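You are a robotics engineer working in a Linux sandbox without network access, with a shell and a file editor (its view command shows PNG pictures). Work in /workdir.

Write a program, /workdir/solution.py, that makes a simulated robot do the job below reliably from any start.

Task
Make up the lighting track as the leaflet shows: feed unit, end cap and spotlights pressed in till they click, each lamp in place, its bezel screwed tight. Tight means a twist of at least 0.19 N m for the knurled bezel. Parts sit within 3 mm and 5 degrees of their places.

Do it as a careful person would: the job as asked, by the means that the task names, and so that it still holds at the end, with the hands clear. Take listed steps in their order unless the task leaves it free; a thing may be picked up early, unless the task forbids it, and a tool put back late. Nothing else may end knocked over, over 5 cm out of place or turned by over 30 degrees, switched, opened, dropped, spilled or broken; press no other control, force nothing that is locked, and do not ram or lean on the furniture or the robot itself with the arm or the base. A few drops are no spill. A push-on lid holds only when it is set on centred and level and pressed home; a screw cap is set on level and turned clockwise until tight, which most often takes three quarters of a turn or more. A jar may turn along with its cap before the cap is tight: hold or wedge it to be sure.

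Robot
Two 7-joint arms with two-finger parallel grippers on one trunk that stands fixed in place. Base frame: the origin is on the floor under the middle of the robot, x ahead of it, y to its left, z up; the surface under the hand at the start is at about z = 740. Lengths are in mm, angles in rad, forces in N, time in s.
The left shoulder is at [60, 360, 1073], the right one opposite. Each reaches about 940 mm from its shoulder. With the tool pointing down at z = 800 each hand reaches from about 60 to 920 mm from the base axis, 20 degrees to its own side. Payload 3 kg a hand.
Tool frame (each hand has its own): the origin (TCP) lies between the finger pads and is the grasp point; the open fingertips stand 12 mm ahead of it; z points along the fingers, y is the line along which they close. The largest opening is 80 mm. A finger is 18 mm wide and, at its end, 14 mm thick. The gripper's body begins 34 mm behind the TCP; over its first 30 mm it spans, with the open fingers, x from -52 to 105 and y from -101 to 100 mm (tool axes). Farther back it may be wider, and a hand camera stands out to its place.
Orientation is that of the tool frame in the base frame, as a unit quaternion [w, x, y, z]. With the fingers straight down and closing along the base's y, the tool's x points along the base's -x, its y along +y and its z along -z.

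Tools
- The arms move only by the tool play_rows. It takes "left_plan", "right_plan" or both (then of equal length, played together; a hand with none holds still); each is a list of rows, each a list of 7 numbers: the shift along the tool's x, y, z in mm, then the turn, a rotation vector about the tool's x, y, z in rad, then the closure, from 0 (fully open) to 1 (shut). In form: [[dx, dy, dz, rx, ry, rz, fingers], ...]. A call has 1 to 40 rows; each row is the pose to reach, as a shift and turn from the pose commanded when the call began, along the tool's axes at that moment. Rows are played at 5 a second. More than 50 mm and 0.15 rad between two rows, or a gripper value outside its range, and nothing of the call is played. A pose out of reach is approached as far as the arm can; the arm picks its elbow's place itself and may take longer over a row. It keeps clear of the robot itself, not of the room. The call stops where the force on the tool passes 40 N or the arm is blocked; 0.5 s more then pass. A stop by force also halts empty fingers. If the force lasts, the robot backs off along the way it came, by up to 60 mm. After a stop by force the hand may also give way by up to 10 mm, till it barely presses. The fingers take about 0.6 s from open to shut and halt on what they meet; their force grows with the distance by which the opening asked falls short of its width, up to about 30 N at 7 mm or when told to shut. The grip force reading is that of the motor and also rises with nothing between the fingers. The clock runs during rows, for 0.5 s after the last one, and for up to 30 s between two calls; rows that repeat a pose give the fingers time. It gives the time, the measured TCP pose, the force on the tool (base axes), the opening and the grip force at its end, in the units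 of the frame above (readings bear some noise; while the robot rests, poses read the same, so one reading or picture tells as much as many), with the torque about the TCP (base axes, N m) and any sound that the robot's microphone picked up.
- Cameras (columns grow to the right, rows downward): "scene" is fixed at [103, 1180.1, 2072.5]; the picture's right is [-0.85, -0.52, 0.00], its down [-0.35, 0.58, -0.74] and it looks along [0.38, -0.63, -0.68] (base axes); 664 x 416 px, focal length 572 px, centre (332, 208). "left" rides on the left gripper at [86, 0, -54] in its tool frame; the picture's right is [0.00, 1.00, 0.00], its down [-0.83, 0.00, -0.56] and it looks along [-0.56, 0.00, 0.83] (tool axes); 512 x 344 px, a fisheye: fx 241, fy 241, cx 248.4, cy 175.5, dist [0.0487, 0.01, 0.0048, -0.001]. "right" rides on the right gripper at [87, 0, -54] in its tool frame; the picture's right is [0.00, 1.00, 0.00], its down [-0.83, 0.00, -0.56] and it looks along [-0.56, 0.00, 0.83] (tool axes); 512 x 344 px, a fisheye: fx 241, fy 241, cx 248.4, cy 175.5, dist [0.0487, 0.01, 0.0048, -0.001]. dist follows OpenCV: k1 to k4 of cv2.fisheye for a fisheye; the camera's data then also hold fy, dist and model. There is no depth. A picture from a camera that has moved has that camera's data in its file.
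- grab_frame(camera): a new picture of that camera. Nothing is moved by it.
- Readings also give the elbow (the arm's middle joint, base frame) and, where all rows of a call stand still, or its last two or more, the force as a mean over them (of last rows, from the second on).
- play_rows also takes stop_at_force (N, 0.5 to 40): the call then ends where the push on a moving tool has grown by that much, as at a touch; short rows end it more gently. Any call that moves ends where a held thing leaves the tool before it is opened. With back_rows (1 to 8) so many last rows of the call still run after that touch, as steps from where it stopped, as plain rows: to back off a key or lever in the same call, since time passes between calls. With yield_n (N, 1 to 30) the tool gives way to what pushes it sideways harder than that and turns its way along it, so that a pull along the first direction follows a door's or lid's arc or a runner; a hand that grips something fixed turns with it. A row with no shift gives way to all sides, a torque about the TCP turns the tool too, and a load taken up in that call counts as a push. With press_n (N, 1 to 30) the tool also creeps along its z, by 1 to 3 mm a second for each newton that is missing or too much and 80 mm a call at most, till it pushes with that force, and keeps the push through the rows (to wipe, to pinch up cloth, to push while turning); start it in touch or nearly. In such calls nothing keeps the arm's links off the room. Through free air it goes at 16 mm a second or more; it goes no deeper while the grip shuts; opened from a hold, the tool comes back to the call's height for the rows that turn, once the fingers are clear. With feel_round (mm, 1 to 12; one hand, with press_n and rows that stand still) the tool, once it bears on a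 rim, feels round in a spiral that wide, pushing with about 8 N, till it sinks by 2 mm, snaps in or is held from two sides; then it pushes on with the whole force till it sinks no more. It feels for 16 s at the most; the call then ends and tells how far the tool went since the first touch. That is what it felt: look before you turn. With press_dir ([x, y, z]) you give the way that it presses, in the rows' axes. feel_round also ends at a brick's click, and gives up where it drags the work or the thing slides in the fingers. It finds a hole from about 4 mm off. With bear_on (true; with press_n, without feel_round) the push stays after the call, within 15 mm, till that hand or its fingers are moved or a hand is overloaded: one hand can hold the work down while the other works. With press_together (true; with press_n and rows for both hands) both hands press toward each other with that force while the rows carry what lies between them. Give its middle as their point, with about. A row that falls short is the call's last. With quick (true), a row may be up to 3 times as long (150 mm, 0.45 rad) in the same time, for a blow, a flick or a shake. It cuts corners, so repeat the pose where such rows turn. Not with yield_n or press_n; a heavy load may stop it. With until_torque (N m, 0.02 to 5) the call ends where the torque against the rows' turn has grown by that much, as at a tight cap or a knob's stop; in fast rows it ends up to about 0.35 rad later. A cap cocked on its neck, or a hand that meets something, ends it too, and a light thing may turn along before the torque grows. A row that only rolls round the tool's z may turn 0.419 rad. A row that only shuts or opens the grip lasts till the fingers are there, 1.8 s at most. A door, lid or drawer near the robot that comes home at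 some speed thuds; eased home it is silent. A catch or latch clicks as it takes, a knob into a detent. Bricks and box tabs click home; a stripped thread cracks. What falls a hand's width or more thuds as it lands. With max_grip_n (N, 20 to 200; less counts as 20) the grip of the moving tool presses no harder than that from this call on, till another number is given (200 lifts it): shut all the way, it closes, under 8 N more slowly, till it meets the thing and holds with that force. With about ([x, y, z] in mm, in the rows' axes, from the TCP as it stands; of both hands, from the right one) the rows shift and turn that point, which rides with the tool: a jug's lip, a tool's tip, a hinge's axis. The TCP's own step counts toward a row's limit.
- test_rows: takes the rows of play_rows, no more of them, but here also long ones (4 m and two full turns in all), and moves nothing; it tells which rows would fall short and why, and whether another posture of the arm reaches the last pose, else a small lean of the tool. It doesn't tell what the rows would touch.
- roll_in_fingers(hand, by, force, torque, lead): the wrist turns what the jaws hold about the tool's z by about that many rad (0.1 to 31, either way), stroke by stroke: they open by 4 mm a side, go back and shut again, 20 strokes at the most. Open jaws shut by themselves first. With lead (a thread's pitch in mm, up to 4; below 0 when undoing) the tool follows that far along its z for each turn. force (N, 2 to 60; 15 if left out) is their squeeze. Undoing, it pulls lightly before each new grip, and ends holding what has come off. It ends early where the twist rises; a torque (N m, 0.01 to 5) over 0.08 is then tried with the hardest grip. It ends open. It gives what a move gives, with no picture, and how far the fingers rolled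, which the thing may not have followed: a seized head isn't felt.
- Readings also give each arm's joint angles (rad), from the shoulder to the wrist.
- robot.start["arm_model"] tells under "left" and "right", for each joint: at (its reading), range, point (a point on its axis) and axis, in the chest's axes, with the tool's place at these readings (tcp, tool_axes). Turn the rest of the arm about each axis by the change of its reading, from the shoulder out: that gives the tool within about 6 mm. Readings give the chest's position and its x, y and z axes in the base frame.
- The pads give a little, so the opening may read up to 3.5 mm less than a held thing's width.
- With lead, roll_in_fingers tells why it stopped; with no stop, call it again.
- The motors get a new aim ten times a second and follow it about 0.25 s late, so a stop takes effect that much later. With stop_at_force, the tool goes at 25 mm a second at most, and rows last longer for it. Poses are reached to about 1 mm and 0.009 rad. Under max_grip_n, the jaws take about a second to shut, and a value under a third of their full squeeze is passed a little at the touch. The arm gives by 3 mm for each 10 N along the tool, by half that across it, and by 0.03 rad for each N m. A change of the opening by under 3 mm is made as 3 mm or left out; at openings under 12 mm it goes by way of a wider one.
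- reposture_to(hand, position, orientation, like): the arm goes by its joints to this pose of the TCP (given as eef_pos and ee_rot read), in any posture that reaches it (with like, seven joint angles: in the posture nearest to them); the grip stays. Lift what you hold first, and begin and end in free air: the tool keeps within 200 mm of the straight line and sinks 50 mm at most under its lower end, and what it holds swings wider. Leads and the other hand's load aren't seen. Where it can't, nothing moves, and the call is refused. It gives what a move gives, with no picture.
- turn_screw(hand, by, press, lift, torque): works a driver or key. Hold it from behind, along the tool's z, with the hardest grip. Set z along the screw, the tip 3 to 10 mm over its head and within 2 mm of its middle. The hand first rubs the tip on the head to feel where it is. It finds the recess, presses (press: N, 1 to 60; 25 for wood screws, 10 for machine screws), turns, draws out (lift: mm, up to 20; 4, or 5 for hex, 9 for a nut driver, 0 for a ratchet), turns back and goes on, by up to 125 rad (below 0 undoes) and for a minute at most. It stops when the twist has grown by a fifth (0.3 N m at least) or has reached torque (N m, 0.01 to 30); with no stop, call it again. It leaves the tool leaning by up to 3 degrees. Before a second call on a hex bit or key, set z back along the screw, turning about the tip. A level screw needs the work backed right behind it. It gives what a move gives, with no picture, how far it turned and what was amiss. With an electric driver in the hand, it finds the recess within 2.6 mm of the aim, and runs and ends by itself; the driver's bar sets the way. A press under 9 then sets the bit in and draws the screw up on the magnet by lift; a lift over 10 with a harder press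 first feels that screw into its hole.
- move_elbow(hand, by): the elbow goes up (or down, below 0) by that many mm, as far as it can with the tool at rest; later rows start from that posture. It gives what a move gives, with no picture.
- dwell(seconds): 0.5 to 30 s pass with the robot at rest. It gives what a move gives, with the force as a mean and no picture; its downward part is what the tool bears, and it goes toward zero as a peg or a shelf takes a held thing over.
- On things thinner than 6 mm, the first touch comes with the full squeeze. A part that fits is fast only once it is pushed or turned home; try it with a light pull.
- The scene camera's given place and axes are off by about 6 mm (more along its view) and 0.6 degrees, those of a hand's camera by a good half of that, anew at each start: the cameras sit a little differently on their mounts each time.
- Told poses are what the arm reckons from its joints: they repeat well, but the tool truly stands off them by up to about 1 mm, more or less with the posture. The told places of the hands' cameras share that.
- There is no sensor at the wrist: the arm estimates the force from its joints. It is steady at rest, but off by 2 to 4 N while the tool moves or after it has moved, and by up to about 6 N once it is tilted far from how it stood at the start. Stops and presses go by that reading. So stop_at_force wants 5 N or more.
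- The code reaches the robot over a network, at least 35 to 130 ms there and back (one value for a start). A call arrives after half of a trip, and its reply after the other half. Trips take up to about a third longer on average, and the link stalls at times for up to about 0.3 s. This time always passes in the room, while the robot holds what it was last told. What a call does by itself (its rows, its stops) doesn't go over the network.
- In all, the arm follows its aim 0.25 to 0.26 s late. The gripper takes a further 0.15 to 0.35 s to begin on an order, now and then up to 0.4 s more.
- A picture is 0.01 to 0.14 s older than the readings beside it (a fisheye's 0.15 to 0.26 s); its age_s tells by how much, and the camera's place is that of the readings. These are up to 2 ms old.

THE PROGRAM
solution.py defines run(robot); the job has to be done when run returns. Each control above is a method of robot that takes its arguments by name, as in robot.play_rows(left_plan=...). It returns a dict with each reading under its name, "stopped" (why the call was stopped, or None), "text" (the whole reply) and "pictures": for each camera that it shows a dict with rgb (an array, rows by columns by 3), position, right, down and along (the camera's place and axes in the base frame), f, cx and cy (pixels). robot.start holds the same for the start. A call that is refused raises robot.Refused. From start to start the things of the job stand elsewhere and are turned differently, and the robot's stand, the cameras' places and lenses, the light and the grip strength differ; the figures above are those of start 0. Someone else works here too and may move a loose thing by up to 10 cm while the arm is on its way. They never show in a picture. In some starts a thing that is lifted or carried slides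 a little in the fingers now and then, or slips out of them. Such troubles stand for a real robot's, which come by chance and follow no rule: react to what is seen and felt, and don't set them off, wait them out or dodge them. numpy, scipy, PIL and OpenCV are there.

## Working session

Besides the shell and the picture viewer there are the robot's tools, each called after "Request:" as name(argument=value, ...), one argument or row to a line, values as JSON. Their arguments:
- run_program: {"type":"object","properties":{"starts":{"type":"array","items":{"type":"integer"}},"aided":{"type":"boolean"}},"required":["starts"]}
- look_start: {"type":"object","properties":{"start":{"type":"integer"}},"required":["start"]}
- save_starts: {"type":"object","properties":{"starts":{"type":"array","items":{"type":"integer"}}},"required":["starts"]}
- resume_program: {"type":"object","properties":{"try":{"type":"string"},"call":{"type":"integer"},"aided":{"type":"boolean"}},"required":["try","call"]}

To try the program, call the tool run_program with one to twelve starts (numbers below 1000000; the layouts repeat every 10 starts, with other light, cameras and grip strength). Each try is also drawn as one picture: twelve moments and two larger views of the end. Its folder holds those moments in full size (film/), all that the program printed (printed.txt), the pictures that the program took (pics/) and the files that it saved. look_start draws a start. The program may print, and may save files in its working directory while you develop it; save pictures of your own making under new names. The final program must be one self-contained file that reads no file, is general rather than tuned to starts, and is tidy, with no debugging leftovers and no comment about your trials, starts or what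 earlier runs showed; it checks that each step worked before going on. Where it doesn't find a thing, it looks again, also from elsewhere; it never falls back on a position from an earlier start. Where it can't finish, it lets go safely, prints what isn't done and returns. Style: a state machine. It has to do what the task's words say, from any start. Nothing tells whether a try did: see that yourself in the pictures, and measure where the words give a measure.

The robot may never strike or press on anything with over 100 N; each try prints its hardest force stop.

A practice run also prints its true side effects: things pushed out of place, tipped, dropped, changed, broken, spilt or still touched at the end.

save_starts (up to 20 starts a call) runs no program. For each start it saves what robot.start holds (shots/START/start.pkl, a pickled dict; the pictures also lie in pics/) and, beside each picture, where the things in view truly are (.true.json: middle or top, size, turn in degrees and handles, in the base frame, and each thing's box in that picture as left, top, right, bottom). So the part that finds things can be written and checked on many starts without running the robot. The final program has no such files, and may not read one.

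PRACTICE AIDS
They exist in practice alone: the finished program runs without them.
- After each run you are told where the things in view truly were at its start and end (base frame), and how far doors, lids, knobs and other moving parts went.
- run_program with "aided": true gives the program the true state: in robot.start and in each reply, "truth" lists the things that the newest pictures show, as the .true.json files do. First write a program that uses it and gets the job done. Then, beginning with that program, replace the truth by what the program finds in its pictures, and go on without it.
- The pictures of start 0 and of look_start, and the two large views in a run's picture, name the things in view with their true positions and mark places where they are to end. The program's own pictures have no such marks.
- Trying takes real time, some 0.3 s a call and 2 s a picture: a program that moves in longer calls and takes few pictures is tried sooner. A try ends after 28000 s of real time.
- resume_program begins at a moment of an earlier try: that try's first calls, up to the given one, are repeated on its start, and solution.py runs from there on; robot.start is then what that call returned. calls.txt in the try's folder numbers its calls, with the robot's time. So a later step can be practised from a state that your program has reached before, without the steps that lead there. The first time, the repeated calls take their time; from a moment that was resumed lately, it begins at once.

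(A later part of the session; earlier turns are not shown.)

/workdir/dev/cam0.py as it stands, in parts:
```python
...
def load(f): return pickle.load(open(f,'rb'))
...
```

```bash
cd /workdir; ls; ls src dev runs; cat src/10_geometry.py
```

```text
dev
pics
runs
shots
solution.py
src
start0
v
dev:
cam0.py
eng.py
exp2.py
exp3.py
exp4.py
exp5.py
fit_track.py
lib0.py
mont.py
off.py
t1.py
t2.py
t3.py
t4.py
v.py

runs:
002_start1
003_start0
004_start0
005_start2
006_start1
007_start1
008_start1
009_start1
010_start1

src:
10_geometry.py
20_models.py
30_vision.py
"""Make up a lighting track with a two-armed robot.

The hand cameras find every part by its colour and fix its pose by fitting the edges of a
model.  A planner picks a grasp that is in reach and clear of everything else, both where the
part lies and where it goes.  A state machine takes the parts in the leaflet's order and checks
each step by touch, sound and sight.  Lengths are in mm, angles in rad, forces in N; poses are
4 x 4 matrices in the base frame.
"""
from dataclasses import dataclass, field

import cv2
import numpy as np
from scipy.spatial.transform import Rotation

TABLE = 740.0
WORKSPACE = ((400.0, 1060.0), (-520.0, 860.0))      # x and y range in which parts are sought
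UP = np.array([0.0, 0.0, 1.0])
DOWN = np.diag([-1.0, 1.0, -1.0])                   # the tool's axes with the fingers straight down

inv = np.linalg.inv
norm = np.linalg.norm


# ---------------------------------------------------------------------------- poses and solids

def turn(x=0.0, y=0.0, z=0.0):
    return Rotation.from_rotvec([x, y, z]).as_matrix()


def turn_vector(R):
    return Rotation.from_matrix(R).as_rotvec()


def frame(p=(0.0, 0.0, 0.0), R=None):
    T = np.eye(4)
    T[:3, 3] = p
    if R is not None:
        T[:3, :3] = R
    return T


def apply(T, points):
    return np.asarray(points, float) @ T[:3, :3].T + T[:3, 3]


def shifted(T, by):
    return frame(by) @ T


def lifted(T, by):
    return shifted(T, by * UP)


def angle_between(A, B):
    return norm(turn_vector(A[:3, :3].T @ B[:3, :3]))


def wrap(angle):
    return (angle + np.pi) % (2 * np.pi) - np.pi


def grid(*axes):
    return np.stack(np.meshgrid(*axes, indexing="ij"), -1).reshape(-1, len(axes))


class Box:
    def __init__(self, xs, ys, zs):
        self.low, self.high = np.sort(np.array([xs, ys, zs], float)).T

    def span(self, origin, rays, grow):
        """The stretch of each ray that lies inside."""
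        a, b = (self.low - grow - origin) / rays, (self.high + grow - origin) / rays
        return np.minimum(a, b).max(1), np.maximum(a, b).min(1)

    def distance(self, points):
        gap = np.maximum(self.low - points, points - self.high)
        return norm(np.maximum(gap, 0), axis=1) + np.minimum(gap.max(1), 0)

    def skin(self, step):
        points = grid(*[np.linspace(a, b, 2 + int((b - a) / step)) for a, b in zip(self.low, self.high)])
        return points[self.distance(points) > -1e-6]


class Tube:
    """A cylinder about z, with or without a bore."""

    def __init__(self, radius, zs, bore=0.0):
        self.radius, self.bore = radius, bore
        self.low, self.high = np.array([[-radius, -radius, zs[0]], [radius, radius, zs[1]]], float)

    def span(self, origin, rays, grow):
        a, b = (rays[:, :2] ** 2).sum(1), rays[:, :2] @ origin[:2]

        def within(radius):
            square = b * b - a * (origin[:2] @ origin[:2] - radius ** 2)
            root = np.sqrt(np.maximum(square, 0))
            return np.where(square > 0, (-b - root) / a, np.inf), np.where(square > 0, (root - b) / a, -np.inf)

        enter, leave = within(self.radius + grow)
        ends = np.array([[self.low[2] - grow], [self.high[2] + grow]]) - origin[2]
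        enter = np.maximum(enter, (ends / rays[:, 2]).min(0))
        leave = np.minimum(leave, (ends / rays[:, 2]).max(0))
        if self.bore:
            first, last = within(self.bore - grow)
            enter = np.where((first <= enter) & (enter < last), last, enter)
        return enter, leave

    def distance(self, points):
        radial = norm(points[:, :2], axis=1) - self.radius
        axial = np.maximum(self.low[2] - points[:, 2], points[:, 2] - self.high[2])
        return np.hypot(np.maximum(radial, 0), np.maximum(axial, 0)) + np.minimum(np.maximum(radial, axial), 0)

    def skin(self, step):
        heights = np.linspace(self.low[2], self.high[2], 2 + int((self.high[2] - self.low[2]) / step))
        return np.vstack([circle(self.radius, z, 4 + int(7 * self.radius / step))[:, :3] for z in heights])


def cast(solids, T, eye, rays, grow=0.0):
    """How many ray lengths it is from the eye to the solids at pose T; inf where they are missed."""
    origin, rays = apply(inv(T), eye), rays @ T[:3, :3]
    rays = np.where(np.abs(rays) < 1e-9, 1e-9, rays)
    depth = np.full(len(rays), np.inf)
    for solid in solids:
        enter, leave = solid.span(origin, rays, grow)
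        depth = np.where((enter < leave) & (leave > 0), np.minimum(depth, enter), depth)
    return depth


# Edges are sampled as rows of a point and a unit tangent.

def line(a, b, count):
    a, b = np.array(a, float), np.array(b, float)
    along = np.arange(1, count + 1)[:, None] / (count + 1)
    return np.c_[a + along * (b - a), np.tile((b - a) / norm(b - a), (count, 1))]


def circle(radius, z, count=40):
    a = np.arange(count) * 2 * np.pi / count
    return np.c_[radius * np.cos(a), radius * np.sin(a), np.full(count, z), -np.sin(a), np.cos(a), 0 * a]


def outline(corners, spacing):
    return np.vstack([line(a, b, max(2, int(norm(np.subtract(a, b)) / spacing)))
                      for a, b in zip(corners, corners[1:] + corners[:1])])


def box_edges(box, spacing):
    (x0, y0, z0), (x1, y1, z1) = box.low, box.high
    corners = [(x0, y0), (x1, y0), (x1, y1), (x0, y1)]
    return np.vstack([outline([(*c, z) for c in corners], spacing) for z in (z0, z1)]
                     + [line((*c, z0), (*c, z1), max(2, int((z1 - z0) / spacing))) for c in corners])


def sticker(xs, y, zs):
    return outline([(xs[0], y, zs[0]), (xs[1], y, zs[0]), (xs[1], y, zs[1]), (xs[0], y, zs[1])], 5)


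@dataclass(eq=False)
class Shape:
    """A rigid model.  Its first `coloured` solids have the part's colour."""
    solids: list
    lines: list = field(default_factory=list)
    flanks: tuple = ()              # (radius, z range) of cylinders whose outline shows
    coloured: int = 99
    round: bool = False

    def __post_init__(self):
        low = np.min([s.low for s in self.solids], 0)
        high = np.max([s.high for s in self.solids], 0)
        self.centre, self.radius = (low + high) / 2, norm(high - low) / 2
        self.skin = np.vstack([s.skin(max(7.0, self.radius / 14)) for s in self.solids])

    def edges(self, eye):
        """The edges for an eye that is given in the shape's own frame."""
        edges = list(self.lines)
        for radius, (z0, z1) in self.flanks:
            spread = np.arccos(min(1.0, radius / norm(eye[:2])))
            for a in np.arctan2(eye[1], eye[0]) + np.array([-spread, spread]):
                x, y = radius * np.cos(a), radius * np.sin(a)
                edges.append(line((x, y, z0), (x, y, z1), max(2, int((z1 - z0) / 2.5))))
        return np.vstack(edges)

    def distance(self, T, points):
        points = apply(inv(T), points)
        return np.min([s.distance(points) for s in self.solids], 0)
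```

```bash
cd /workdir; cat src/20_models.py
```

```text
# ---------------------------------------------------------------------------- the things

# The track's x runs from the feed end to the cap end, its stickers face -y, and z = 0 is the
# table.  Parts that click in have their origin on the face that comes to lie on the track.
TRACK_TOP = 36.0
POCKETS = (-155.0, -65.0, 25.0, 115.0)
CAP_POCKET = 186.0
TONGUE = 16.0
BLOCK_TOP = 22.0
CUP_FLOOR, CUP_RIM = 84.0, 104.0    # heights on a spotlight body
BEZEL_TIGHT = 92.3                  # height of a tight bezel's lower edge on the body
THREAD_TRAVEL, THREAD_PITCH = 3.0, 1.5


def track_shape():
    top, web = TRACK_TOP, TRACK_TOP - 5
    solids = [Box((194, 200), (-8, 8), (0, top)), Box((-200, 200), (-8, 8), (0, 17))]
    lines = [line((200, -18, top), (200, 18, top), 8), line((194, -8, top), (194, 8, top), 4)]
    for side in (-1, 1):
        solids.append(Box((-200, 200), (8 * side, 18 * side), (0, top)))
        lines += [line((-200, y * side, top), (194, y * side, top), 50) for y in (8, 18)]
        lines += [line((x, 18 * side, 5), (x, 18 * side, top), 5) for x in (-200, 200)]
        for x in (-110, 70):
            solids.append(Box((x - 12, x + 12), (18 * side, 42 * side), (0, 2.5)))
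            lines.append(line((x - 12, 42 * side, 2.5), (x + 12, 42 * side, 2.5), 5))
            lines += [line((x + dx, 21 * side, 2.5), (x + dx, 42 * side, 2.5), 5) for dx in (-12, 12)]
    ends = [-200] + [x + dx for x in POCKETS for dx in (-28, 28)] + [CAP_POCKET - 8]
    solids += [Box(xs, (-9, 9), (0, web)) for xs in zip(ends[::2], ends[1::2])]
    lines += [line((x, -8, web), (x, 8, web), 6) for x in ends]
    lines += [sticker((x - 16, x + 16), -18.2, (12, 30)) for x in POCKETS[1:]]
    return Shape(solids, lines)


def feed_shape():
    case = Box((-36.6, 36.6), (-17.7, 17.7), (0, 28))
    return Shape([case, Tube(8.7, (28, 48)), Box((-26, 26), (-7, 7), (-TONGUE, 0))],
                 [box_edges(case, 5), sticker((-17, 17), -18, (7, 21))], [(8.7, (34, 43))], coloured=2)


def body_shape():
    base = Box((-32.7, 32.7), (-14.5, 14.5), (0, 19.5))
    return Shape([base, Tube(6, (19, 30)), Tube(25, (30, 62)), Tube(26, (62, CUP_FLOOR)),
                  Tube(26, (CUP_FLOOR, 90), 19.5), Tube(23.6, (90, CUP_RIM), 19.5),
                  Box((-26, 26), (-7, 7), (-TONGUE, 0))],
                 [box_edges(base, 4), circle(23.6, CUP_RIM), circle(19.5, CUP_RIM), circle(26, 62)],
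                 [(26, (63, 88))], coloured=6)


def cap_shape():
    solids = [Box((-11.3, 19.3), (-17.7, 17.7), (0, 12.6)), Box((-7, 7), (-7, 7), (-15, 0)),
              Box((15.3, 19.3), (-17.7, 17.7), (-15, 0))]
    return Shape(solids, [box_edges(solids[0], 3.5)]
                 + [line((x, y, -14), (x, y, -1), 4) for box in solids[1:] for x, y in
                    grid([box.low[0], box.high[0]], [box.low[1], box.high[1]])]
                 + [outline([(15.3, -17.7, -15), (19.3, -17.7, -15), (19.3, 17.7, -15), (15.3, 17.7, -15)], 6)])


TRACK, FEED, BODY, CAP = track_shape(), feed_shape(), body_shape(), cap_shape()
LAMP = Shape([Tube(19, (12.5, 31.6)), Tube(18.5, (0, 12.5))],
             [circle(19, 31.6), circle(19, 12.5), circle(3.5, 31.8, 12)], [(19, (14, 30))], coloured=1, round=True)
BEZEL = Shape([Tube(27.7, (26, 28.7), 16), Tube(28, (0, 26), 24.5)],
              [circle(27.7, 28.7), circle(16, 28.7)], [(28, (3, 24))], round=True)
BLOCK = Shape([Box((-95, 95), (-72, 72), (0, BLOCK_TOP))])
BLOCK_SLOTS = grid([-48.0, 48.0], [-43.0, 43.0], [BLOCK_TOP])
SHEET = Shape([Box((-210, 210), (0, 12), (0, 300))])    # the leaflet, hinged back about its x
SHEET_LEAN = turn(x=-0.49)


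@dataclass(eq=False)
class Thing:
    name: str
    shape: Shape
    colour: str
    seat: tuple = None              # where it belongs, in the track's frame
    pose: np.ndarray = None
    done: bool = False
    failures: int = 0

    def centre(self):
        return apply(self.pose, self.shape.centre)


def leaflet_steps():
    """The parts in the order in which the leaflet puts them on."""
    spots = list(zip(POCKETS[1:], ("black", "white", "gold"), ("orange", "pink", "green")))
    return ([Thing("feed unit", FEED, "grey", (POCKETS[0], 0, TRACK_TOP)),
             Thing("end cap", CAP, "black", (CAP_POCKET, 0, TRACK_TOP))]
            + [Thing(f"{finish} spotlight", BODY, finish, (x, 0, TRACK_TOP)) for x, finish, _ in spots]
            + [Thing(f"{tint} lamp", LAMP, tint, (x, 0, TRACK_TOP + CUP_FLOOR)) for x, _, tint in spots]
            + [Thing(f"{finish} bezel", BEZEL, finish, (x, 0, TRACK_TOP + BEZEL_TIGHT)) for x, finish, _ in spots])


def finger_solids(opening):
    return [Box((-half, half), (side * (opening / 2 + inner), side * (opening / 2 + outer)), zs)
            for side in (-1, 1)
            for half, inner, outer, zs in ((9, 0, 14, (-6, 12)), (10, 10, 22, (-16, -6)), (11, 12, 28, (-34, -16)))]


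PALM = Shape([Box((-21, 21), (-102, 102), (-60, -34)), Box((-30, 30), (-104, 104), (-118, -60)),
              Box((-53, -28), (-17, 17), (-84, -43)), Box((74, 110), (-16, 16), (-86, -47)),
              Box((30, 74), (-8, 8), (-100, -72)), Tube(47, (-290, -105))])
```

```bash
cd /workdir; cat src/30_vision.py
```

```text
# ---------------------------------------------------------------------------- vision

ALIKE = {"white": ("white", "grey"), "grey": ("white", "grey", "black"), "black": ("black", "grey", "white", "gold", "wood")}
LENS_FIELD = 1.08                   # rad from its axis within which the fisheye gives a picture


def ramp(value, off, on):
    return np.clip((value - off) / (on - off), 0, 1)


class View:
    """One picture of a hand camera, with the arm that took it."""

    def __init__(self, picture, arm):
        self.arm, self.told_tool, self.opening = arm, arm.told_pose(), arm.opening
        axes = np.array([picture["right"], picture["down"], picture["along"]], float).T
        self.told = frame(picture["position"], Rotation.from_matrix(axes).as_matrix())
        self.focal = np.array([picture["f"], picture["fy"]])
        self.middle = np.array([picture["cx"], picture["cy"]])
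        self.bend = np.r_[np.asarray(picture["dist"], float)[::-1], 1.0]
        self.rgb = cv2.GaussianBlur(picture["rgb"].astype(np.float32), (0, 0), 0.6)
        self.size = np.array(self.rgb.shape[1::-1])
        grey = self.rgb.mean(2, keepdims=True)
        self.contrast = grey + 2 * cv2.GaussianBlur(self.rgb - grey, (0, 0), 0.8)
        self.colours = None

    # -- geometry

    @property
    def camera(self):
        return shifted(self.told @ self.arm.mount_error, self.arm.offset)

    @property
    def tool(self):
        return shifted(self.told_tool, self.arm.offset)

    @property
    def eye(self):
        return self.camera[:3, 3]

    def project(self, points, camera=None):
        q = apply(inv(self.camera if camera is None else camera), points)
        radius = np.hypot(q[..., 0], q[..., 1]) + 1e-9
        angle = np.minimum(np.arctan2(radius, q[..., 2]), 1.5)
        return self.middle + self.focal * q[..., :2] * (angle * np.polyval(self.bend, angle ** 2) / radius)[..., None]

    def rays(self, pixels):
        q = (pixels - self.middle) / self.focal
        radius = norm(q, axis=1) + 1e-9
        table = np.linspace(0, 1.5, 300)
        angle = np.interp(radius, table * np.polyval(self.bend, table ** 2), table)
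        return np.c_[q * (np.sin(angle) / radius)[:, None], np.cos(angle)] @ self.camera[:3, :3].T

    def on_plane(self, pixels, z):
        rays = self.rays(pixels)
        return self.eye + rays * ((z - self.eye[2]) / np.minimum(rays[:, 2], -1e-3))[:, None]

    def covers(self, pixels, border=4):
        inside = ((pixels >= border) & (pixels < self.size - 1 - border)).all(-1)
        return inside & (norm((pixels - self.middle) / self.focal, axis=-1) < LENS_FIELD)

    def hand_depth(self, rays):
        return cast(PALM.solids[:1] + finger_solids(self.opening), self.tool, self.eye, rays, 2.5)

    def shows(self, points, others=()):
        """Which points are in the picture and not behind the hand or other things."""
        rays = points - self.eye
        seen = self.covers(self.project(points)) & (self.hand_depth(rays) > 1)
        for thing in others:
            seen &= cast(thing.shape.solids, thing.pose, self.eye, rays, -0.3) > 0.995
        return seen

    def sample(self, image, pixels):
        """The image's values at the nearest pixels; 0 outside the picture."""
        at = np.clip(np.round(pixels).astype(int), 0, self.size - 1)
        return image[at[..., 1], at[..., 0]] * self.covers(pixels, 0)

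    # -- colours

    def colour(self, name):
        """How well each pixel has a colour, from -1 to 1, judged against the table's wood."""
        if self.colours is None:
            self.colours = self.sort_colours()
        return 2 * self.colours[name] - 1

    def sort_colours(self):
        pixels = grid(np.arange(0, self.size[0], 5), np.arange(0, self.size[1], 5))
        on_table = self.on_plane(pixels, TABLE)
        pixels = pixels[self.shows(on_table) & in_workspace(on_table, 70)]
        logs = np.log(cv2.GaussianBlur(self.rgb, (0, 0), 0.7) + 8)
        wood = logs[pixels[:, 1], pixels[:, 0]] if len(pixels) > 20 else logs[::5, ::5].reshape(-1, 3)
        warmth = wood[:, 0] - wood[:, 2]
        likely = (warmth > 0.22) & (warmth < 0.7)
        logs = logs - np.median(wood[likely] if likely.sum() > 20 else wood, 0)
        light, red, blue = logs.mean(2), logs[..., 0] - logs[..., 1], logs[..., 2] - logs[..., 1]
        tint = red + 0.25 * blue
        plain = ramp(np.abs(red + 0.5 * blue), 0.2, 0.12)
        neutral = ramp(blue, 0.07, 0.14) * plain
        return {"green": ramp(tint, -0.2, -0.4),
                "pink": ramp(tint, 0.12, 0.26) * ramp(blue, 0.0, 0.12),
                "orange": ramp(tint, 0.07, 0.14) * ramp(blue, -0.05, -0.2),
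                "gold": ramp(blue, -0.1, -0.24) * ramp(np.abs(tint), 0.14, 0.08),
                "white": neutral * ramp(light, -0.75, -0.4),
                "grey": neutral * ramp(light, -1.2, -0.9) * ramp(light, 0.35, 0.15),
                "black": np.maximum(neutral * ramp(light, -0.35, -0.55),
                                    ramp(light, -0.8, -1.1) * ramp(blue, -0.2, -0.05) * plain),
                "wood": ramp(np.abs(blue), 0.16, 0.1) * ramp(np.abs(red), 0.14, 0.08) * ramp(light, -0.7, -0.5)}

    # -- edges

    def edges_of(self, shape, T, others):
        """The model's edge points that can be seen, with their pixels and the normals there."""
        edges = shape.edges(apply(inv(T), self.eye))
        points = apply(T, edges[:, :3])
        seen = self.shows(points, others) & (cast(shape.solids, T, self.eye, points - self.eye, -0.3) > 1)
        pixels = self.project(points[seen])
        along = self.project(apply(T, edges[seen, :3] + 0.5 * edges[seen, 3:])) - pixels
        along /= norm(along, axis=1, keepdims=True) + 1e-9
        return edges[seen, :3], pixels, along[:, ::-1] * [-1, 1]

    def nearest_edges(self, pixels, normals, reach):
        """The offset along each normal to the likeliest edge within reach, and its strength."""
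        steps = np.arange(-reach - 1, reach + 1.01, 0.5)
        spots = pixels[:, None] + steps[:, None] * normals[:, None]
        along = (normals[:, ::-1] * [-1, 1])[:, None]
        profile = np.mean([cv2.remap(self.contrast, (spots + k * along).astype(np.float32), None, cv2.INTER_CUBIC)
                           for k in (-1.5, 0, 1.5)], 0)
        slope = np.sqrt(((profile[:, 2:] - profile[:, :-2]) ** 2).mean(2))
        before, at, after = slope[:, :-2], slope[:, 1:-1], slope[:, 2:]
        offset = steps[2:-2] + 0.25 * (before - after) / np.minimum(before - 2 * at + after, -1e-9)
        strength = at * ((at >= before) & (at > after)) / (profile[:, 2:-2].mean(2) + 25)
        best = (np.minimum(strength, 0.2) * np.exp(-(steps[2:-2] / reach) ** 2)).argmax(1)
        rows = np.arange(len(pixels))
        return np.clip(offset[rows, best], -reach - 1, reach + 1), strength[rows, best]


def in_workspace(points, inset=0.0):
    low, high = np.array(WORKSPACE).T
    return ((points[..., :2] > low + inset) & (points[..., :2] < high - inset)).all(-1)


def nudged(T, pivot, axes, step):
    """T after a shift and a turn about a pivot, both given along some axes."""
    R = turn(*(axes @ step[3:6]))
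    return frame(pivot + axes @ step[:3] - R @ pivot, R) @ T


def fit_edges(views, shape, T, slack, others=(), reaches=(5, 3, 2, 2), axes=np.eye(3), pivot=None):
    """Lay a model's edges on those in the pictures.

    slack holds how far the pose may be off, as three shifts and three turns along axes.  Six
    more numbers also let the camera move on its mount.  Returns the pose, the share of its
    edges that the pictures bear out, and the camera's move.
    """
    slack = np.r_[slack, np.zeros(12 - len(slack))]
    free = np.nonzero(slack)[0]
    pivot = apply(T, shape.centre) if pivot is None else pivot
    step, support = np.zeros(12), 0.0

    def project(view, points, step):
        return view.project(apply(nudged(T, pivot, axes, step), points),
                            view.camera @ frame(step[6:9], turn(*step[9:])))

    for reach in reaches:
        slopes, gaps, strengths = [], [], []
        for view in views:
            points, _, normals = view.edges_of(shape, nudged(T, pivot, axes, step), others)
            if len(points):
                pixels = project(view, points, step)
                gap, strength = view.nearest_edges(pixels, normals, reach)
                slopes.append(np.stack([((project(view, points, step + 0.01 * slack * (np.arange(12) == k)) - pixels)
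                                         * normals).sum(1) / 0.01 for k in free], 1))
                gaps.append(gap)
                strengths.append(strength)
        if sum(map(len, gaps)) < 12:
            return T, 0.0, np.eye(4)
        slopes, gaps, strengths = np.vstack(slopes), np.concatenate(gaps), np.concatenate(strengths)
        change = np.zeros(len(free))
        for scale in np.array([1.0, 0.5, 0.3, 0.2, 0.2]) * reach:
            weight = ramp(strengths, 0.015, 0.1) / (1 + ((gaps - slopes @ change) / scale) ** 2)
            change = np.linalg.solve(slopes.T * weight @ slopes + np.eye(len(free)),
                                     slopes.T @ (weight * gaps) - step[free] / slack[free])
        step[free] += change * slack[free]
        support = np.mean(ramp(strengths, 0.015, 0.05) * ramp(np.abs(gaps - slopes @ change), 1.6, 0.8))
    return nudged(T, pivot, axes, step), support, frame(step[6:9], turn(*step[9:]))


def sweep(views, colour, inside, outside, places):
    """Of places (x, y, yaw) on the table, the pose where points inside have a colour and those outside don't."""
    scores = np.zeros(len(places))
    cos, sin = np.cos(places[:, 2:]), np.sin(places[:, 2:])
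    for view in views:
        pixels = grid(np.arange(view.size[1]), np.arange(view.size[0]))[:, ::-1]
        free = np.isinf(view.hand_depth(view.rays(pixels))).reshape(view.size[::-1])
        image = cv2.GaussianBlur(view.colour(colour) * free, (0, 0), 1.2)
        for points, sign in ((inside, 1), (outside, -1)):
            for x, y, z in points:
                at = np.c_[places[:, :1] + cos * x - sin * y, places[:, 1:2] + sin * x + cos * y, TABLE + z + 0 * cos]
                scores += sign * view.sample(image, view.project(at)) / len(points)
    x, y, yaw = places[scores.argmax()]
    return (x, y, yaw), scores.max() / 2 / len(views)


def around(place, span, step, swing, turn_step):
    shifts = np.arange(-span, span + 1e-6, step)
    return np.array(place) + grid(shifts, shifts, np.arange(-swing, swing + 1e-6, turn_step))


def on_table(place):
    return frame((place[0], place[1], TABLE), turn(z=place[2]))


def find_track(view):
    """The track's pose and the share of its edges that fit."""
    spots = grid(*[np.arange(a, b, 8.0) for a, b in WORKSPACE], [TABLE + TRACK_TOP])
    spots = spots[view.sample(cv2.blur(view.colour("white"), (7, 7)), view.project(spots)) > -0.3]
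    yaws = np.arange(0, np.pi, 0.07)
    places = np.c_[np.repeat(spots[:, :2], len(yaws), 0), np.tile(yaws, len(spots))]
    if not len(places):
        return None, 0.0
    inside = grid(np.linspace(-190, 190, 9), [-13, 13], [TRACK_TOP])
    outside = np.vstack([grid(np.linspace(-170, 170, 5), [-60, 60], [TRACK_TOP]), grid([-222, 222], [-8, 8], [TRACK_TOP])])
    place, _ = sweep([view], "white", inside, outside, places)
    fits = [fit_edges([view], TRACK, on_table(place) @ frame((along, across, 0), turn(z=flip)),
                      (15, 15, 3, 0, 0, 0.1), reaches=(6, 4, 3, 2))[:2]
            for flip in (0, np.pi) for along in (-10, 0, 10) for across in (-9, 0, 9)]
    return max(fits, key=lambda fit: fit[1])


def find_leaflet(views):
    """The pose of the leaning sheet and how well it shows."""
    inside = grid(np.linspace(-198, 198, 7), [0], [10, 60, 150]) @ SHEET_LEAN.T
    outside = np.vstack([grid(np.linspace(-198, 198, 7), [-16], [0]), grid([-228, 228], [0], [10, 100, 150]) @ SHEET_LEAN.T])
    places = grid(np.arange(700, 1200, 14), np.arange(-400, 700, 16), np.arange(-0.8, 0.81, 0.08) - np.pi / 2)
    place, _ = sweep(views, "white", inside, outside, places)
    place, score = sweep(views, "white", inside, outside, around(place, 24, 3, 0.1, 0.02))
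    return on_table(place) @ frame(R=SHEET_LEAN), score


class Search:
    """Looks for one part in one picture, leaving aside what other things explain."""

    def __init__(self, view, part, others):
        self.view, self.shape, self.others = view, part.shape, others
        pixels = grid(np.arange(0, view.size[1], 2), np.arange(0, view.size[0], 2))[:, ::-1] + 0.5
        rays = view.rays(pixels)
        depth = np.where(view.covers(pixels, 0), view.hand_depth(rays), 0)
        alike = np.zeros(len(rays), bool)
        for thing in others:
            offset = thing.centre() - view.eye
            near = (rays @ offset) ** 2 > offset @ offset - (thing.shape.radius + 3) ** 2
            hit = cast(thing.shape.solids, thing.pose, view.eye, rays[near], 2.0)
            depth[near] = np.minimum(depth[near], hit)
            if thing.colour in ALIKE.get(part.colour, (part.colour,)):
                alike[near] |= np.isfinite(hit)

        def full_size(image):
            return image.reshape(-(-view.size[1] // 2), -1).repeat(2, 0).repeat(2, 1)[:view.size[1], :view.size[0]]

        self.depth, self.colour = full_size(depth), view.colour(part.colour)
        self.unexplained = np.where(full_size(alike), np.minimum(self.colour, 0), self.colour)

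    def seeds(self, z, count, near=None, within=None):
        """The points at height z where most of the part's colour is seen."""
        view, step = self.view, 4.0
        axes = [np.arange(a, b, step) for a, b in WORKSPACE]
        points = grid(*axes, [z])
        image = np.maximum(self.unexplained, 0) * (self.depth > 150)
        amount = view.sample(image, view.project(points)).reshape(len(axes[0]), -1).astype(np.float32)
        amount = cv2.GaussianBlur(amount, (0, 0), 0.4 * self.shape.radius / step).ravel()
        if near is not None:
            amount[norm(points[:, :2] - near[:2], axis=1) > within] = 0
        found = []
        while len(found) < count and amount.max() > 0.15:
            found.append(points[amount.argmax()])
            amount[norm(points - found[-1], axis=1) < 1.2 * self.shape.radius] = 0
        return found

    def slide(self, T, travel):
        """Slide the part's outline over the picture by up to travel; the best level shift and its score."""
        view, shape = self.view, self.shape
        centre = apply(T, shape.centre)
        middle, distance = view.project(centre), norm(centre - view.eye)
        if not view.covers(middle, -30) or distance < shape.radius + 15:
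            return T, -1.0
        scale = view.focal[0] / distance
        stride = max(1, int(shape.radius * scale / 26))
        half, play = int(1.35 * shape.radius * scale / stride) + 4, int(np.ceil(travel * scale / stride))
        steps = np.arange(-half - play, half + play + 1) * stride
        pixels = (np.round(middle) + grid(steps, steps)).reshape(len(steps), -1, 2)
        rays = view.rays(pixels[play:len(steps) - play, play:len(steps) - play].reshape(-1, 2))
        floor = (TABLE - view.eye[2]) / np.minimum(rays[:, 2], -1e-3)
        coloured = cast(shape.solids[:shape.coloured], T, view.eye, rays)
        rest = cast(shape.solids[shape.coloured:], T, view.eye, rays)
        inside = ((coloured < floor) & (coloured <= rest)).reshape(2 * half + 1, -1).astype(np.uint8)
        if not inside.any():
            return T, -1.0
        rim = cv2.dilate(inside, np.ones((3, 3), np.uint8), iterations=max(2, int(5 * scale / stride))) - inside
        clear = view.sample(self.depth > distance - 0.5 * shape.radius, pixels)
        image = (view.sample(self.unexplained, pixels) * clear).astype(np.float32)
        template = (inside / inside.sum() - rim / rim.sum()).astype(np.float32)
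        scores = cv2.matchTemplate(image, template, cv2.TM_CCORR) / 2
        shift = (np.array(np.unravel_index(scores.argmax(), scores.shape)) - play) * stride
        return shifted(T, view.on_plane((middle + shift)[None], centre[2])[0] - centre), float(scores.max())

    def judge(self, T, travel=12.0):
        """Refine a guess at a resting part; the pose and a score of up to 1."""
        T, _ = self.slide(T, travel)
        slack = (6, 6, 0.7, 0, 0, 0 if self.shape.round and abs(T[2, 2]) > 0.9 else 0.15)
        T, support, _ = fit_edges([self.view], self.shape, T, slack, self.others, reaches=(4, 3, 2, 2))
        return T, 0.6 * self.slide(T, 0)[1] + 0.4 * support

    def best(self, rests, near=None, within=None):
        """The best (pose, score) over all seeds and over rests, which are poses above x = y = 0."""
        guesses = []
        heights = np.array([apply(rest, self.shape.centre)[2] for rest in rests])
        for seed in self.seeds(np.median(heights), 5, near, within):
            for rest, height in zip(rests, heights):
                place = self.view.on_plane(self.view.project(seed)[None], height)[0]
                guesses.append(self.slide(shifted(rest, place - apply(rest, self.shape.centre)), 0.7 * self.shape.radius))
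        guesses.sort(key=lambda guess: -guess[1])
        fits = [self.judge(T, 8) for T, score in guesses[:8] if score > max(0.15, guesses[0][1] - 0.15)]
        return max(fits, key=lambda fit: fit[1], default=(None, 0.0))


def upright_rests(shape):
    """The poses in which a part is supplied."""
    height = {FEED: BLOCK_TOP, BODY: BLOCK_TOP, CAP: 15.0}.get(shape, 0.0)
    yaws = [0.0] if shape.round else np.arange(0, np.pi if shape is BODY else 2 * np.pi, np.pi / 12)
    return [frame((0, 0, TABLE + height), turn(z=yaw)) for yaw in yaws]
```

```bash
cd /workdir; cat dev/off.py dev/t4.py dev/lib0.py
```

```text
import sys,glob,json,pickle,time,os
for f in sorted(glob.glob('/workdir/src/[1-8]*.py')): exec(compile(open(f).read(),f,'exec'))
sys.path.insert(0,'/workdir/dev'); from mont import mont
np.set_printoptions(precision=2,suppress=True,linewidth=170)
class FakeArm:
    def __init__(s,h): s.side=h; s.offset=np.zeros(3); s.mount_error=np.eye(4)
    def told_pose(s): return s.T
def mkview(p,h,read,arm=None):
    a=arm or FakeArm(h); q=read[h+'_ee_rot']; a.T=frame(read[h+'_eef_pos'],Rotation.from_quat([*q[1:],q[0]]).as_matrix()); a.opening=read[h+'_gripper_width']
    return View(p,a)
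def loadv(f,h,arm=None):
    p=pickle.load(open(f,'rb')); return mkview(p,h,p['read'],arm)
def draw(view,items,sc=2):
    im=cv2.resize(np.clip(view.rgb[...,::-1],0,255).astype(np.uint8),None,fx=sc,fy=sc,interpolation=cv2.INTER_CUBIC)
    for shape,T in items:
        px=view.edges_of(shape,T,())[1] if shape.lines else view.project(apply(T,shape.skin))
        for q in px: cv2.circle(im,tuple(int(a) for a in np.round(q*sc+(sc-1)/2)),1,(0,255,0),-1)
    return np.ascontiguousarray(im[::-1,::-1])
KIND={'track feed unit':FEED,'track end cap':CAP,'spotlight body':BODY,'lamp module':LAMP,'knurled bezel':BEZEL}
def yawof(T): return np.degrees(np.arctan2(T[1,0],T[0,0]))
exec(open('/workdir/dev/off.py').read())
for s in map(int,sys.argv[1:]):
    d=pickle.load(open(f'/workdir/shots/{s}/start.pkl','rb')); V=[mkview(d['pictures'][h],h,d) for h in('left','right')]
    truth={(t['name'],tuple(t['centre'])):t for c in('left','right','scene') for t in json.load(open(f'/workdir/shots/{s}/pics/000_{c}.true.json'))['things']}.values()
    t0=time.time(); T,q=find_track(V[0]); t1=time.time(); L,ql=find_leaflet(V); t2=time.time()
    known=[Thing('track',TRACK,'grey',pose=T),Thing('leaf',SHEET,'white',pose=L)]
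    out=f'{s}: track {T[:3,3]} {yawof(T):.1f} q{q:.2f} leaf {L[:2,3]} {yawof(L):.0f} q{ql:.2f} |'
    for p in sorted(leaflet_steps(),key=lambda p:-p.shape.radius):
        P,sc=max((Search(v,p,known).best(upright_rests(p.shape)) for v in V),key=lambda f:f[1])
        if P is None: out+=f' {p.name}: NONE'; continue
        p.pose=P; known.append(p); t=min((t for t in truth if KIND.get(t['name']) is p.shape),key=lambda t:norm(p.centre()[:2]-t['centre'][:2]))
        e=norm(p.centre()[:2]-t['centre'][:2]); dy=np.degrees(wrap(np.radians(yawof(P)-t['yaw'])*(2 if p.shape is BODY else 1)))/(2 if p.shape is BODY else 1)
        out+=f" {''.join(w[:2] for w in p.name.split())} {sc:.2f} {e:.0f}"+('' if p.shape.round else f'/{dy:.0f}')
    print(out,f'[{t1-t0:.1f} {t2-t1:.1f} {time.time()-t2:.1f}]',flush=True)
import numpy as np, cv2, pickle, time
from scipy.spatial.transform import Rotation as Rot
def q2R(q): return Rot.from_quat([q[1],q[2],q[3],q[0]]).as_matrix()
def R2q(R):
    x,y,z,w=Rot.from_matrix(R).as_quat(); return [float(w),float(x),float(y),float(z)]
def Rz(a): return Rot.from_rotvec([0,0,a]).as_matrix()
def Ry(a): return Rot.from_rotvec([0,a,0]).as_matrix()
DOWN=np.diag([-1.,1,-1])
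def tool(yaw=0,pitch=0):
    "yaw about base z; pitch>0 tips fingers forward"
    return Rz(yaw)@Ry(-pitch)@DOWN
class Bot:
    def __init__(s,robot):
        s.r=robot; s.last=robot.start; s.grip={'left':0.,'right':0.}; s.n=0
    def pose(s,h): return np.array(s.last[h+'_eef_pos'],float),q2R(s.last[h+'_ee_rot'])
    def play(s,h,rows,**k):
        s.last=s.r.play_rows(**{h+'_plan':[[float(x) for x in r] for r in rows]},**k); return s.last
    def go(s,h,p=None,R=None,g=None,step=40,astep=0.13,hold=0,**k):
        p0,R0=s.pose(h)
        if p is None: p=p0
        if R is None: R=R0
        if g is not None: s.grip[h]=g
        d=R0.T@(np.array(p,float)-p0); w=Rot.from_matrix(R0.T@R).as_rotvec()
        n=int(max(1,np.ceil(np.linalg.norm(d)/step),np.ceil(np.linalg.norm(w)/astep)))
        n=min(n,40-hold)
        rows=[list(d*i/n)+list(w*i/n)+[s.grip[h]] for i in range(1,n+1)]
        rows+= [rows[-1]]*hold
        return s.play(h,rows,**k)
    def snap(s,cam,name):
        r=s.r.grab_frame(camera=cam)
        p=r['pictures'][cam]
        d=dict(p); d['truth']=r.get('truth'); d['read']={k:v for k,v in s.last.items() if k not in('pictures','truth')}
        pickle.dump(d,open(name+'.pkl','wb'))
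        cv2.imwrite(name+'.png',p['rgb'][...,::-1])
        return p
    def cam_at(s,h,target,dist,yaw=0,pitch=0):
        R=tool(yaw,pitch); along=R@np.array([-.5618,0,.8273])
        c=np.array(target)-along*dist
        return s.go(h,c-R@np.array([86,0,-54.]),R,hold=2)
    def show(s,h,tag=''):
        l=s.last
        print(tag,'t',l['clock'],'p',l[h+'_eef_pos'],'F',l[h+'_wrist_force'],'M',l[h+'_moment'],'w',l[h+'_gripper_width'],'g',l[h+'_grasp_force'],'stop',l['stopped'],{k:v for k,v in l.items() if 'sound' in k})
```

```bash
cd /workdir; cat dev/exp5.py; cat dev/mont.py dev/v.py; cat runs/010_start1/printed.txt | cut -c1-260 | head -60; python3 -c "
import json;d=json.load(open('shots/0/pics/000_scene.true.json'));print(d.keys());[print(t) for t in d['things']]"
```

```text
SKIP=('clock','left_','right_','chest','left j','right j')
def say(b,h,tag):
    l=b.last; extra=[x[:40] if x.startswith('stopped in') else x for x in l['text'].split('\n') if not x.startswith(SKIP)]
    print(tag,'t',l['clock'],l[h+'_eef_pos'],'F',l[h+'_wrist_force'],'M',l[h+'_moment'],'w',l[h+'_gripper_width'],'g',l[h+'_grasp_force'],extra)
def thing(b,name,near):
    b.last=dict(b.last); r=b.r.grab_frame(camera='left'); L=[t for t in r['truth'] if t['name']==name]
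    if not L: print('unseen');return
    t=min(L,key=lambda t:np.hypot(t['centre'][0]-near[0],t['centre'][1]-near[1])); print('   truth',t['name'],t['centre'],t['yaw'],t['tilt'],t['foot_top_z']); return t
def run(robot):
    b=Bot(robot); h='left'; c=(725,124); b.grip[h]=.1
    b.last=robot.dwell(seconds=.5); b.grip[h]=.1
    def yaw(): R=b.pose(h)[1]; return round(float(np.arctan2(-R[0,1],R[1,1])),3)
    print('yaw',yaw())
    p=b.pose(h)[0]; b.go(h,p,tool(1.5),astep=.3)
    b.go(h,g=1,hold=2); say(b,h,'shut')
    b.play(h,[[0,0,0,0,0,-.1*i,1] for i in range(1,9)]+[[0,0,0,0,0,-.8,1]]*2); say(b,h,f'undo {yaw()}'); thing(b,'knurled bezel',c)
    for k in range(22):
        b.play(h,[[0,0,0,0,0,.05*i,1] for i in (1,2,2,2,2)]); l=b.last; print(yaw(),l[h+'_moment'],l[h+'_eef_pos'][2],l.get('heard'),l['stopped'])
    thing(b,'knurled bezel',c)
import sys,cv2,numpy as np
def mont(paths,out,cols=2,scale=1.0,crop=None):
    ims=[]
    for p in paths:
        im=cv2.imread(p) if isinstance(p,str) else p
        if crop: im=im[crop[1]:crop[3],crop[0]:crop[2]]
        if scale!=1: im=cv2.resize(im,None,fx=scale,fy=scale,interpolation=cv2.INTER_CUBIC if scale>1 else cv2.INTER_AREA)
        ims.append(im)
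    h=max(i.shape[0] for i in ims);w=max(i.shape[1] for i in ims)
    rows=(len(ims)+cols-1)//cols
    M=np.zeros((rows*h,cols*w,3),np.uint8)
    for k,i in enumerate(ims):
        M[k//cols*h:k//cols*h+i.shape[0],k%cols*w:k%cols*w+i.shape[1]]=i
    cv2.imwrite(out,M)
if __name__=='__main__':
    out=sys.argv[1];cols=int(sys.argv[2]);scale=float(sys.argv[3])
    crop=None if sys.argv[4]=='-' else [int(x) for x in sys.argv[4].split(',')]
    mont(sys.argv[5:],out,cols,scale,crop)
import cv2,sys
sys.path.insert(0,'/workdir/dev')
from mont import mont
# usage: v.py out run cols scale names...
out,run,cols,sc=sys.argv[1:5]
mont([cv2.imread(f'{run}/{n}.png')[::-1,::-1] for n in sys.argv[5:]],out,int(cols),float(sc))
yaw -1.195
shut t 251.6 [724.6, 124.2, 892.3] F [-0.4, 0.7, 1.9] M [0.01, -0.22, -0.19] w 54.6 g 33.7 []
undo 2.307 t 254.3 [724.0, 124.6, 892.9] F [-6.0, 6.4, 1.9] M [-0.32, 0.11, -0.05] w 54.0 g 32.4 []
   truth knurled bezel [725.0, 125.0, 883.0] -94.0 0 [869.0, 898.0]
2.208 [-0.36, -0.29, 0.03] 893.0 None None
2.106 [-0.21, 0.06, -0.08] 893.0 None None
2.01 [-0.26, -0.14, -0.01] 892.9 None None
1.909 [-0.15, 0.08, -0.09] 892.9 None None
1.817 [-0.31, 0.2, 0.15] 892.9 None None
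1.712 [-0.11, -0.11, 0.11] 892.9 None None
1.619 [-0.12, 0.13, 0.11] 892.6 None None
1.518 [-0.25, -0.09, 0.21] 892.7 None None
1.424 [-0.24, -0.01, 0.11] 892.7 None None
1.343 [-0.2, -0.57, 1.0] 892.9 None None
1.228 [-0.06, -0.31, 0.73] 892.7 None None
1.124 [0.14, -0.22, 0.56] 892.6 None None
1.018 [0.07, -0.12, 0.35] 892.5 None None
0.909 [0.01, -0.32, 0.09] 892.5 None None
0.841 [0.08, -0.09, 1.14] 892.5 None None
0.732 [0.24, -0.03, 0.95] 892.4 None None
0.626 [0.01, -0.18, 0.43] 892.4 None None
0.518 [-0.01, -0.25, 0.4] 892.4 None None
0.413 [-0.1, -0.27, 0.17] 892.4 None None
0.338 [-0.2, -0.25, 1.07] 892.4 None None
0.229 [0.0, -0.01, 0.77] 892.4 None None
0.126 [-0.02, -0.07, 0.53] 892.3 None None
   truth knurled bezel [725.0, 125.0, 883.0] -144.0 0 [868.0, 897.0]
dict_keys(['time_s', 'things'])
{'name': 'lamp module', 'centre': [658.0, -233.0, 756.0], 'size': [38.0, 38.0, 32.0], 'yaw': -94.0, 'tilt': 0, 'foot_top_z': [740.0, 772.0], 'box': [405, 183, 416, 196]}
{'name': 'lamp module', 'centre': [677.0, -299.0, 756.0], 'size': [38.0, 38.0, 32.0], 'yaw': -120.0, 'tilt': 0, 'foot_top_z': [740.0, 772.0], 'box': [408, 171, 420, 184]}
{'name': 'lamp module', 'centre': [612.0, -40.0, 756.0], 'size': [38.0, 38.0, 32.0], 'yaw': -120.0, 'tilt': 0, 'foot_top_z': [740.0, 772.0], 'box': [391, 220, 403, 235]}
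{'name': 'track feed unit', 'centre': [815.0, 389.0, 778.0], 'size': [74.0, 36.0, 64.0], 'yaw': -90.0, 'tilt': 0, 'foot_top_z': [746.0, 810.0], 'box': [254, 273, 279, 300]}
{'name': 'track end cap', 'centre': [697.0, -73.0, 754.0], 'size': [31.0, 36.0, 28.0], 'yaw': -115.0, 'tilt': 0, 'foot_top_z': [740.0, 768.0], 'box': [372, 205, 386, 218]}
{'name': 'spotlight body', 'centre': [901.0, 484.0, 806.0], 'size': [66.0, 52.0, 120.0], 'yaw': -90.0, 'tilt': 0, 'foot_top_z': [746.0, 866.0], 'box': [208, 269, 233, 309]}
{'name': 'knurled bezel', 'centre': [786.0, -325.0, 754.0], 'size': [56.0, 56.0, 29.0], 'yaw': -93.0, 'tilt': 0, 'foot_top_z': [740.0, 769.0], 'box': [384, 161, 398, 171]}
{'name': 'spotlight body', 'centre': [815.0, 485.0, 806.0], 'size': [66.0, 52.0, 120.0], 'yaw': -90.0, 'tilt': 0, 'foot_top_z': [746.0, 866.0], 'box': [233, 282, 257, 322]}
{'name': 'knurled bezel', 'centre': [758.0, -174.0, 754.0], 'size': [56.0, 56.0, 29.0], 'yaw': -96.0, 'tilt': 0, 'foot_top_z': [740.0, 769.0], 'box': [369, 181, 382, 198]}
{'name': 'spotlight body', 'centre': [901.0, 388.0, 806.0], 'size': [66.0, 52.0, 120.0], 'yaw': -90.0, 'tilt': 0, 'foot_top_z': [746.0, 866.0], 'box': [231, 248, 254, 284]}
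{'name': 'knurled bezel', 'centre': [877.0, 16.0, 754.0], 'size': [56.0, 56.0, 29.0], 'yaw': -73.0, 'tilt': 0, 'foot_top_z': [740.0, 769.0], 'box': [310, 200, 327, 217]}
{'name': 'slotted block', 'centre': [858.0, 437.0, 751.0], 'size': [190.0, 144.0, 22.0], 'yaw': -90.0, 'tilt': 0, 'foot_top_z': [740.0, 762.0], 'box': [204, 266, 285, 333]}
```

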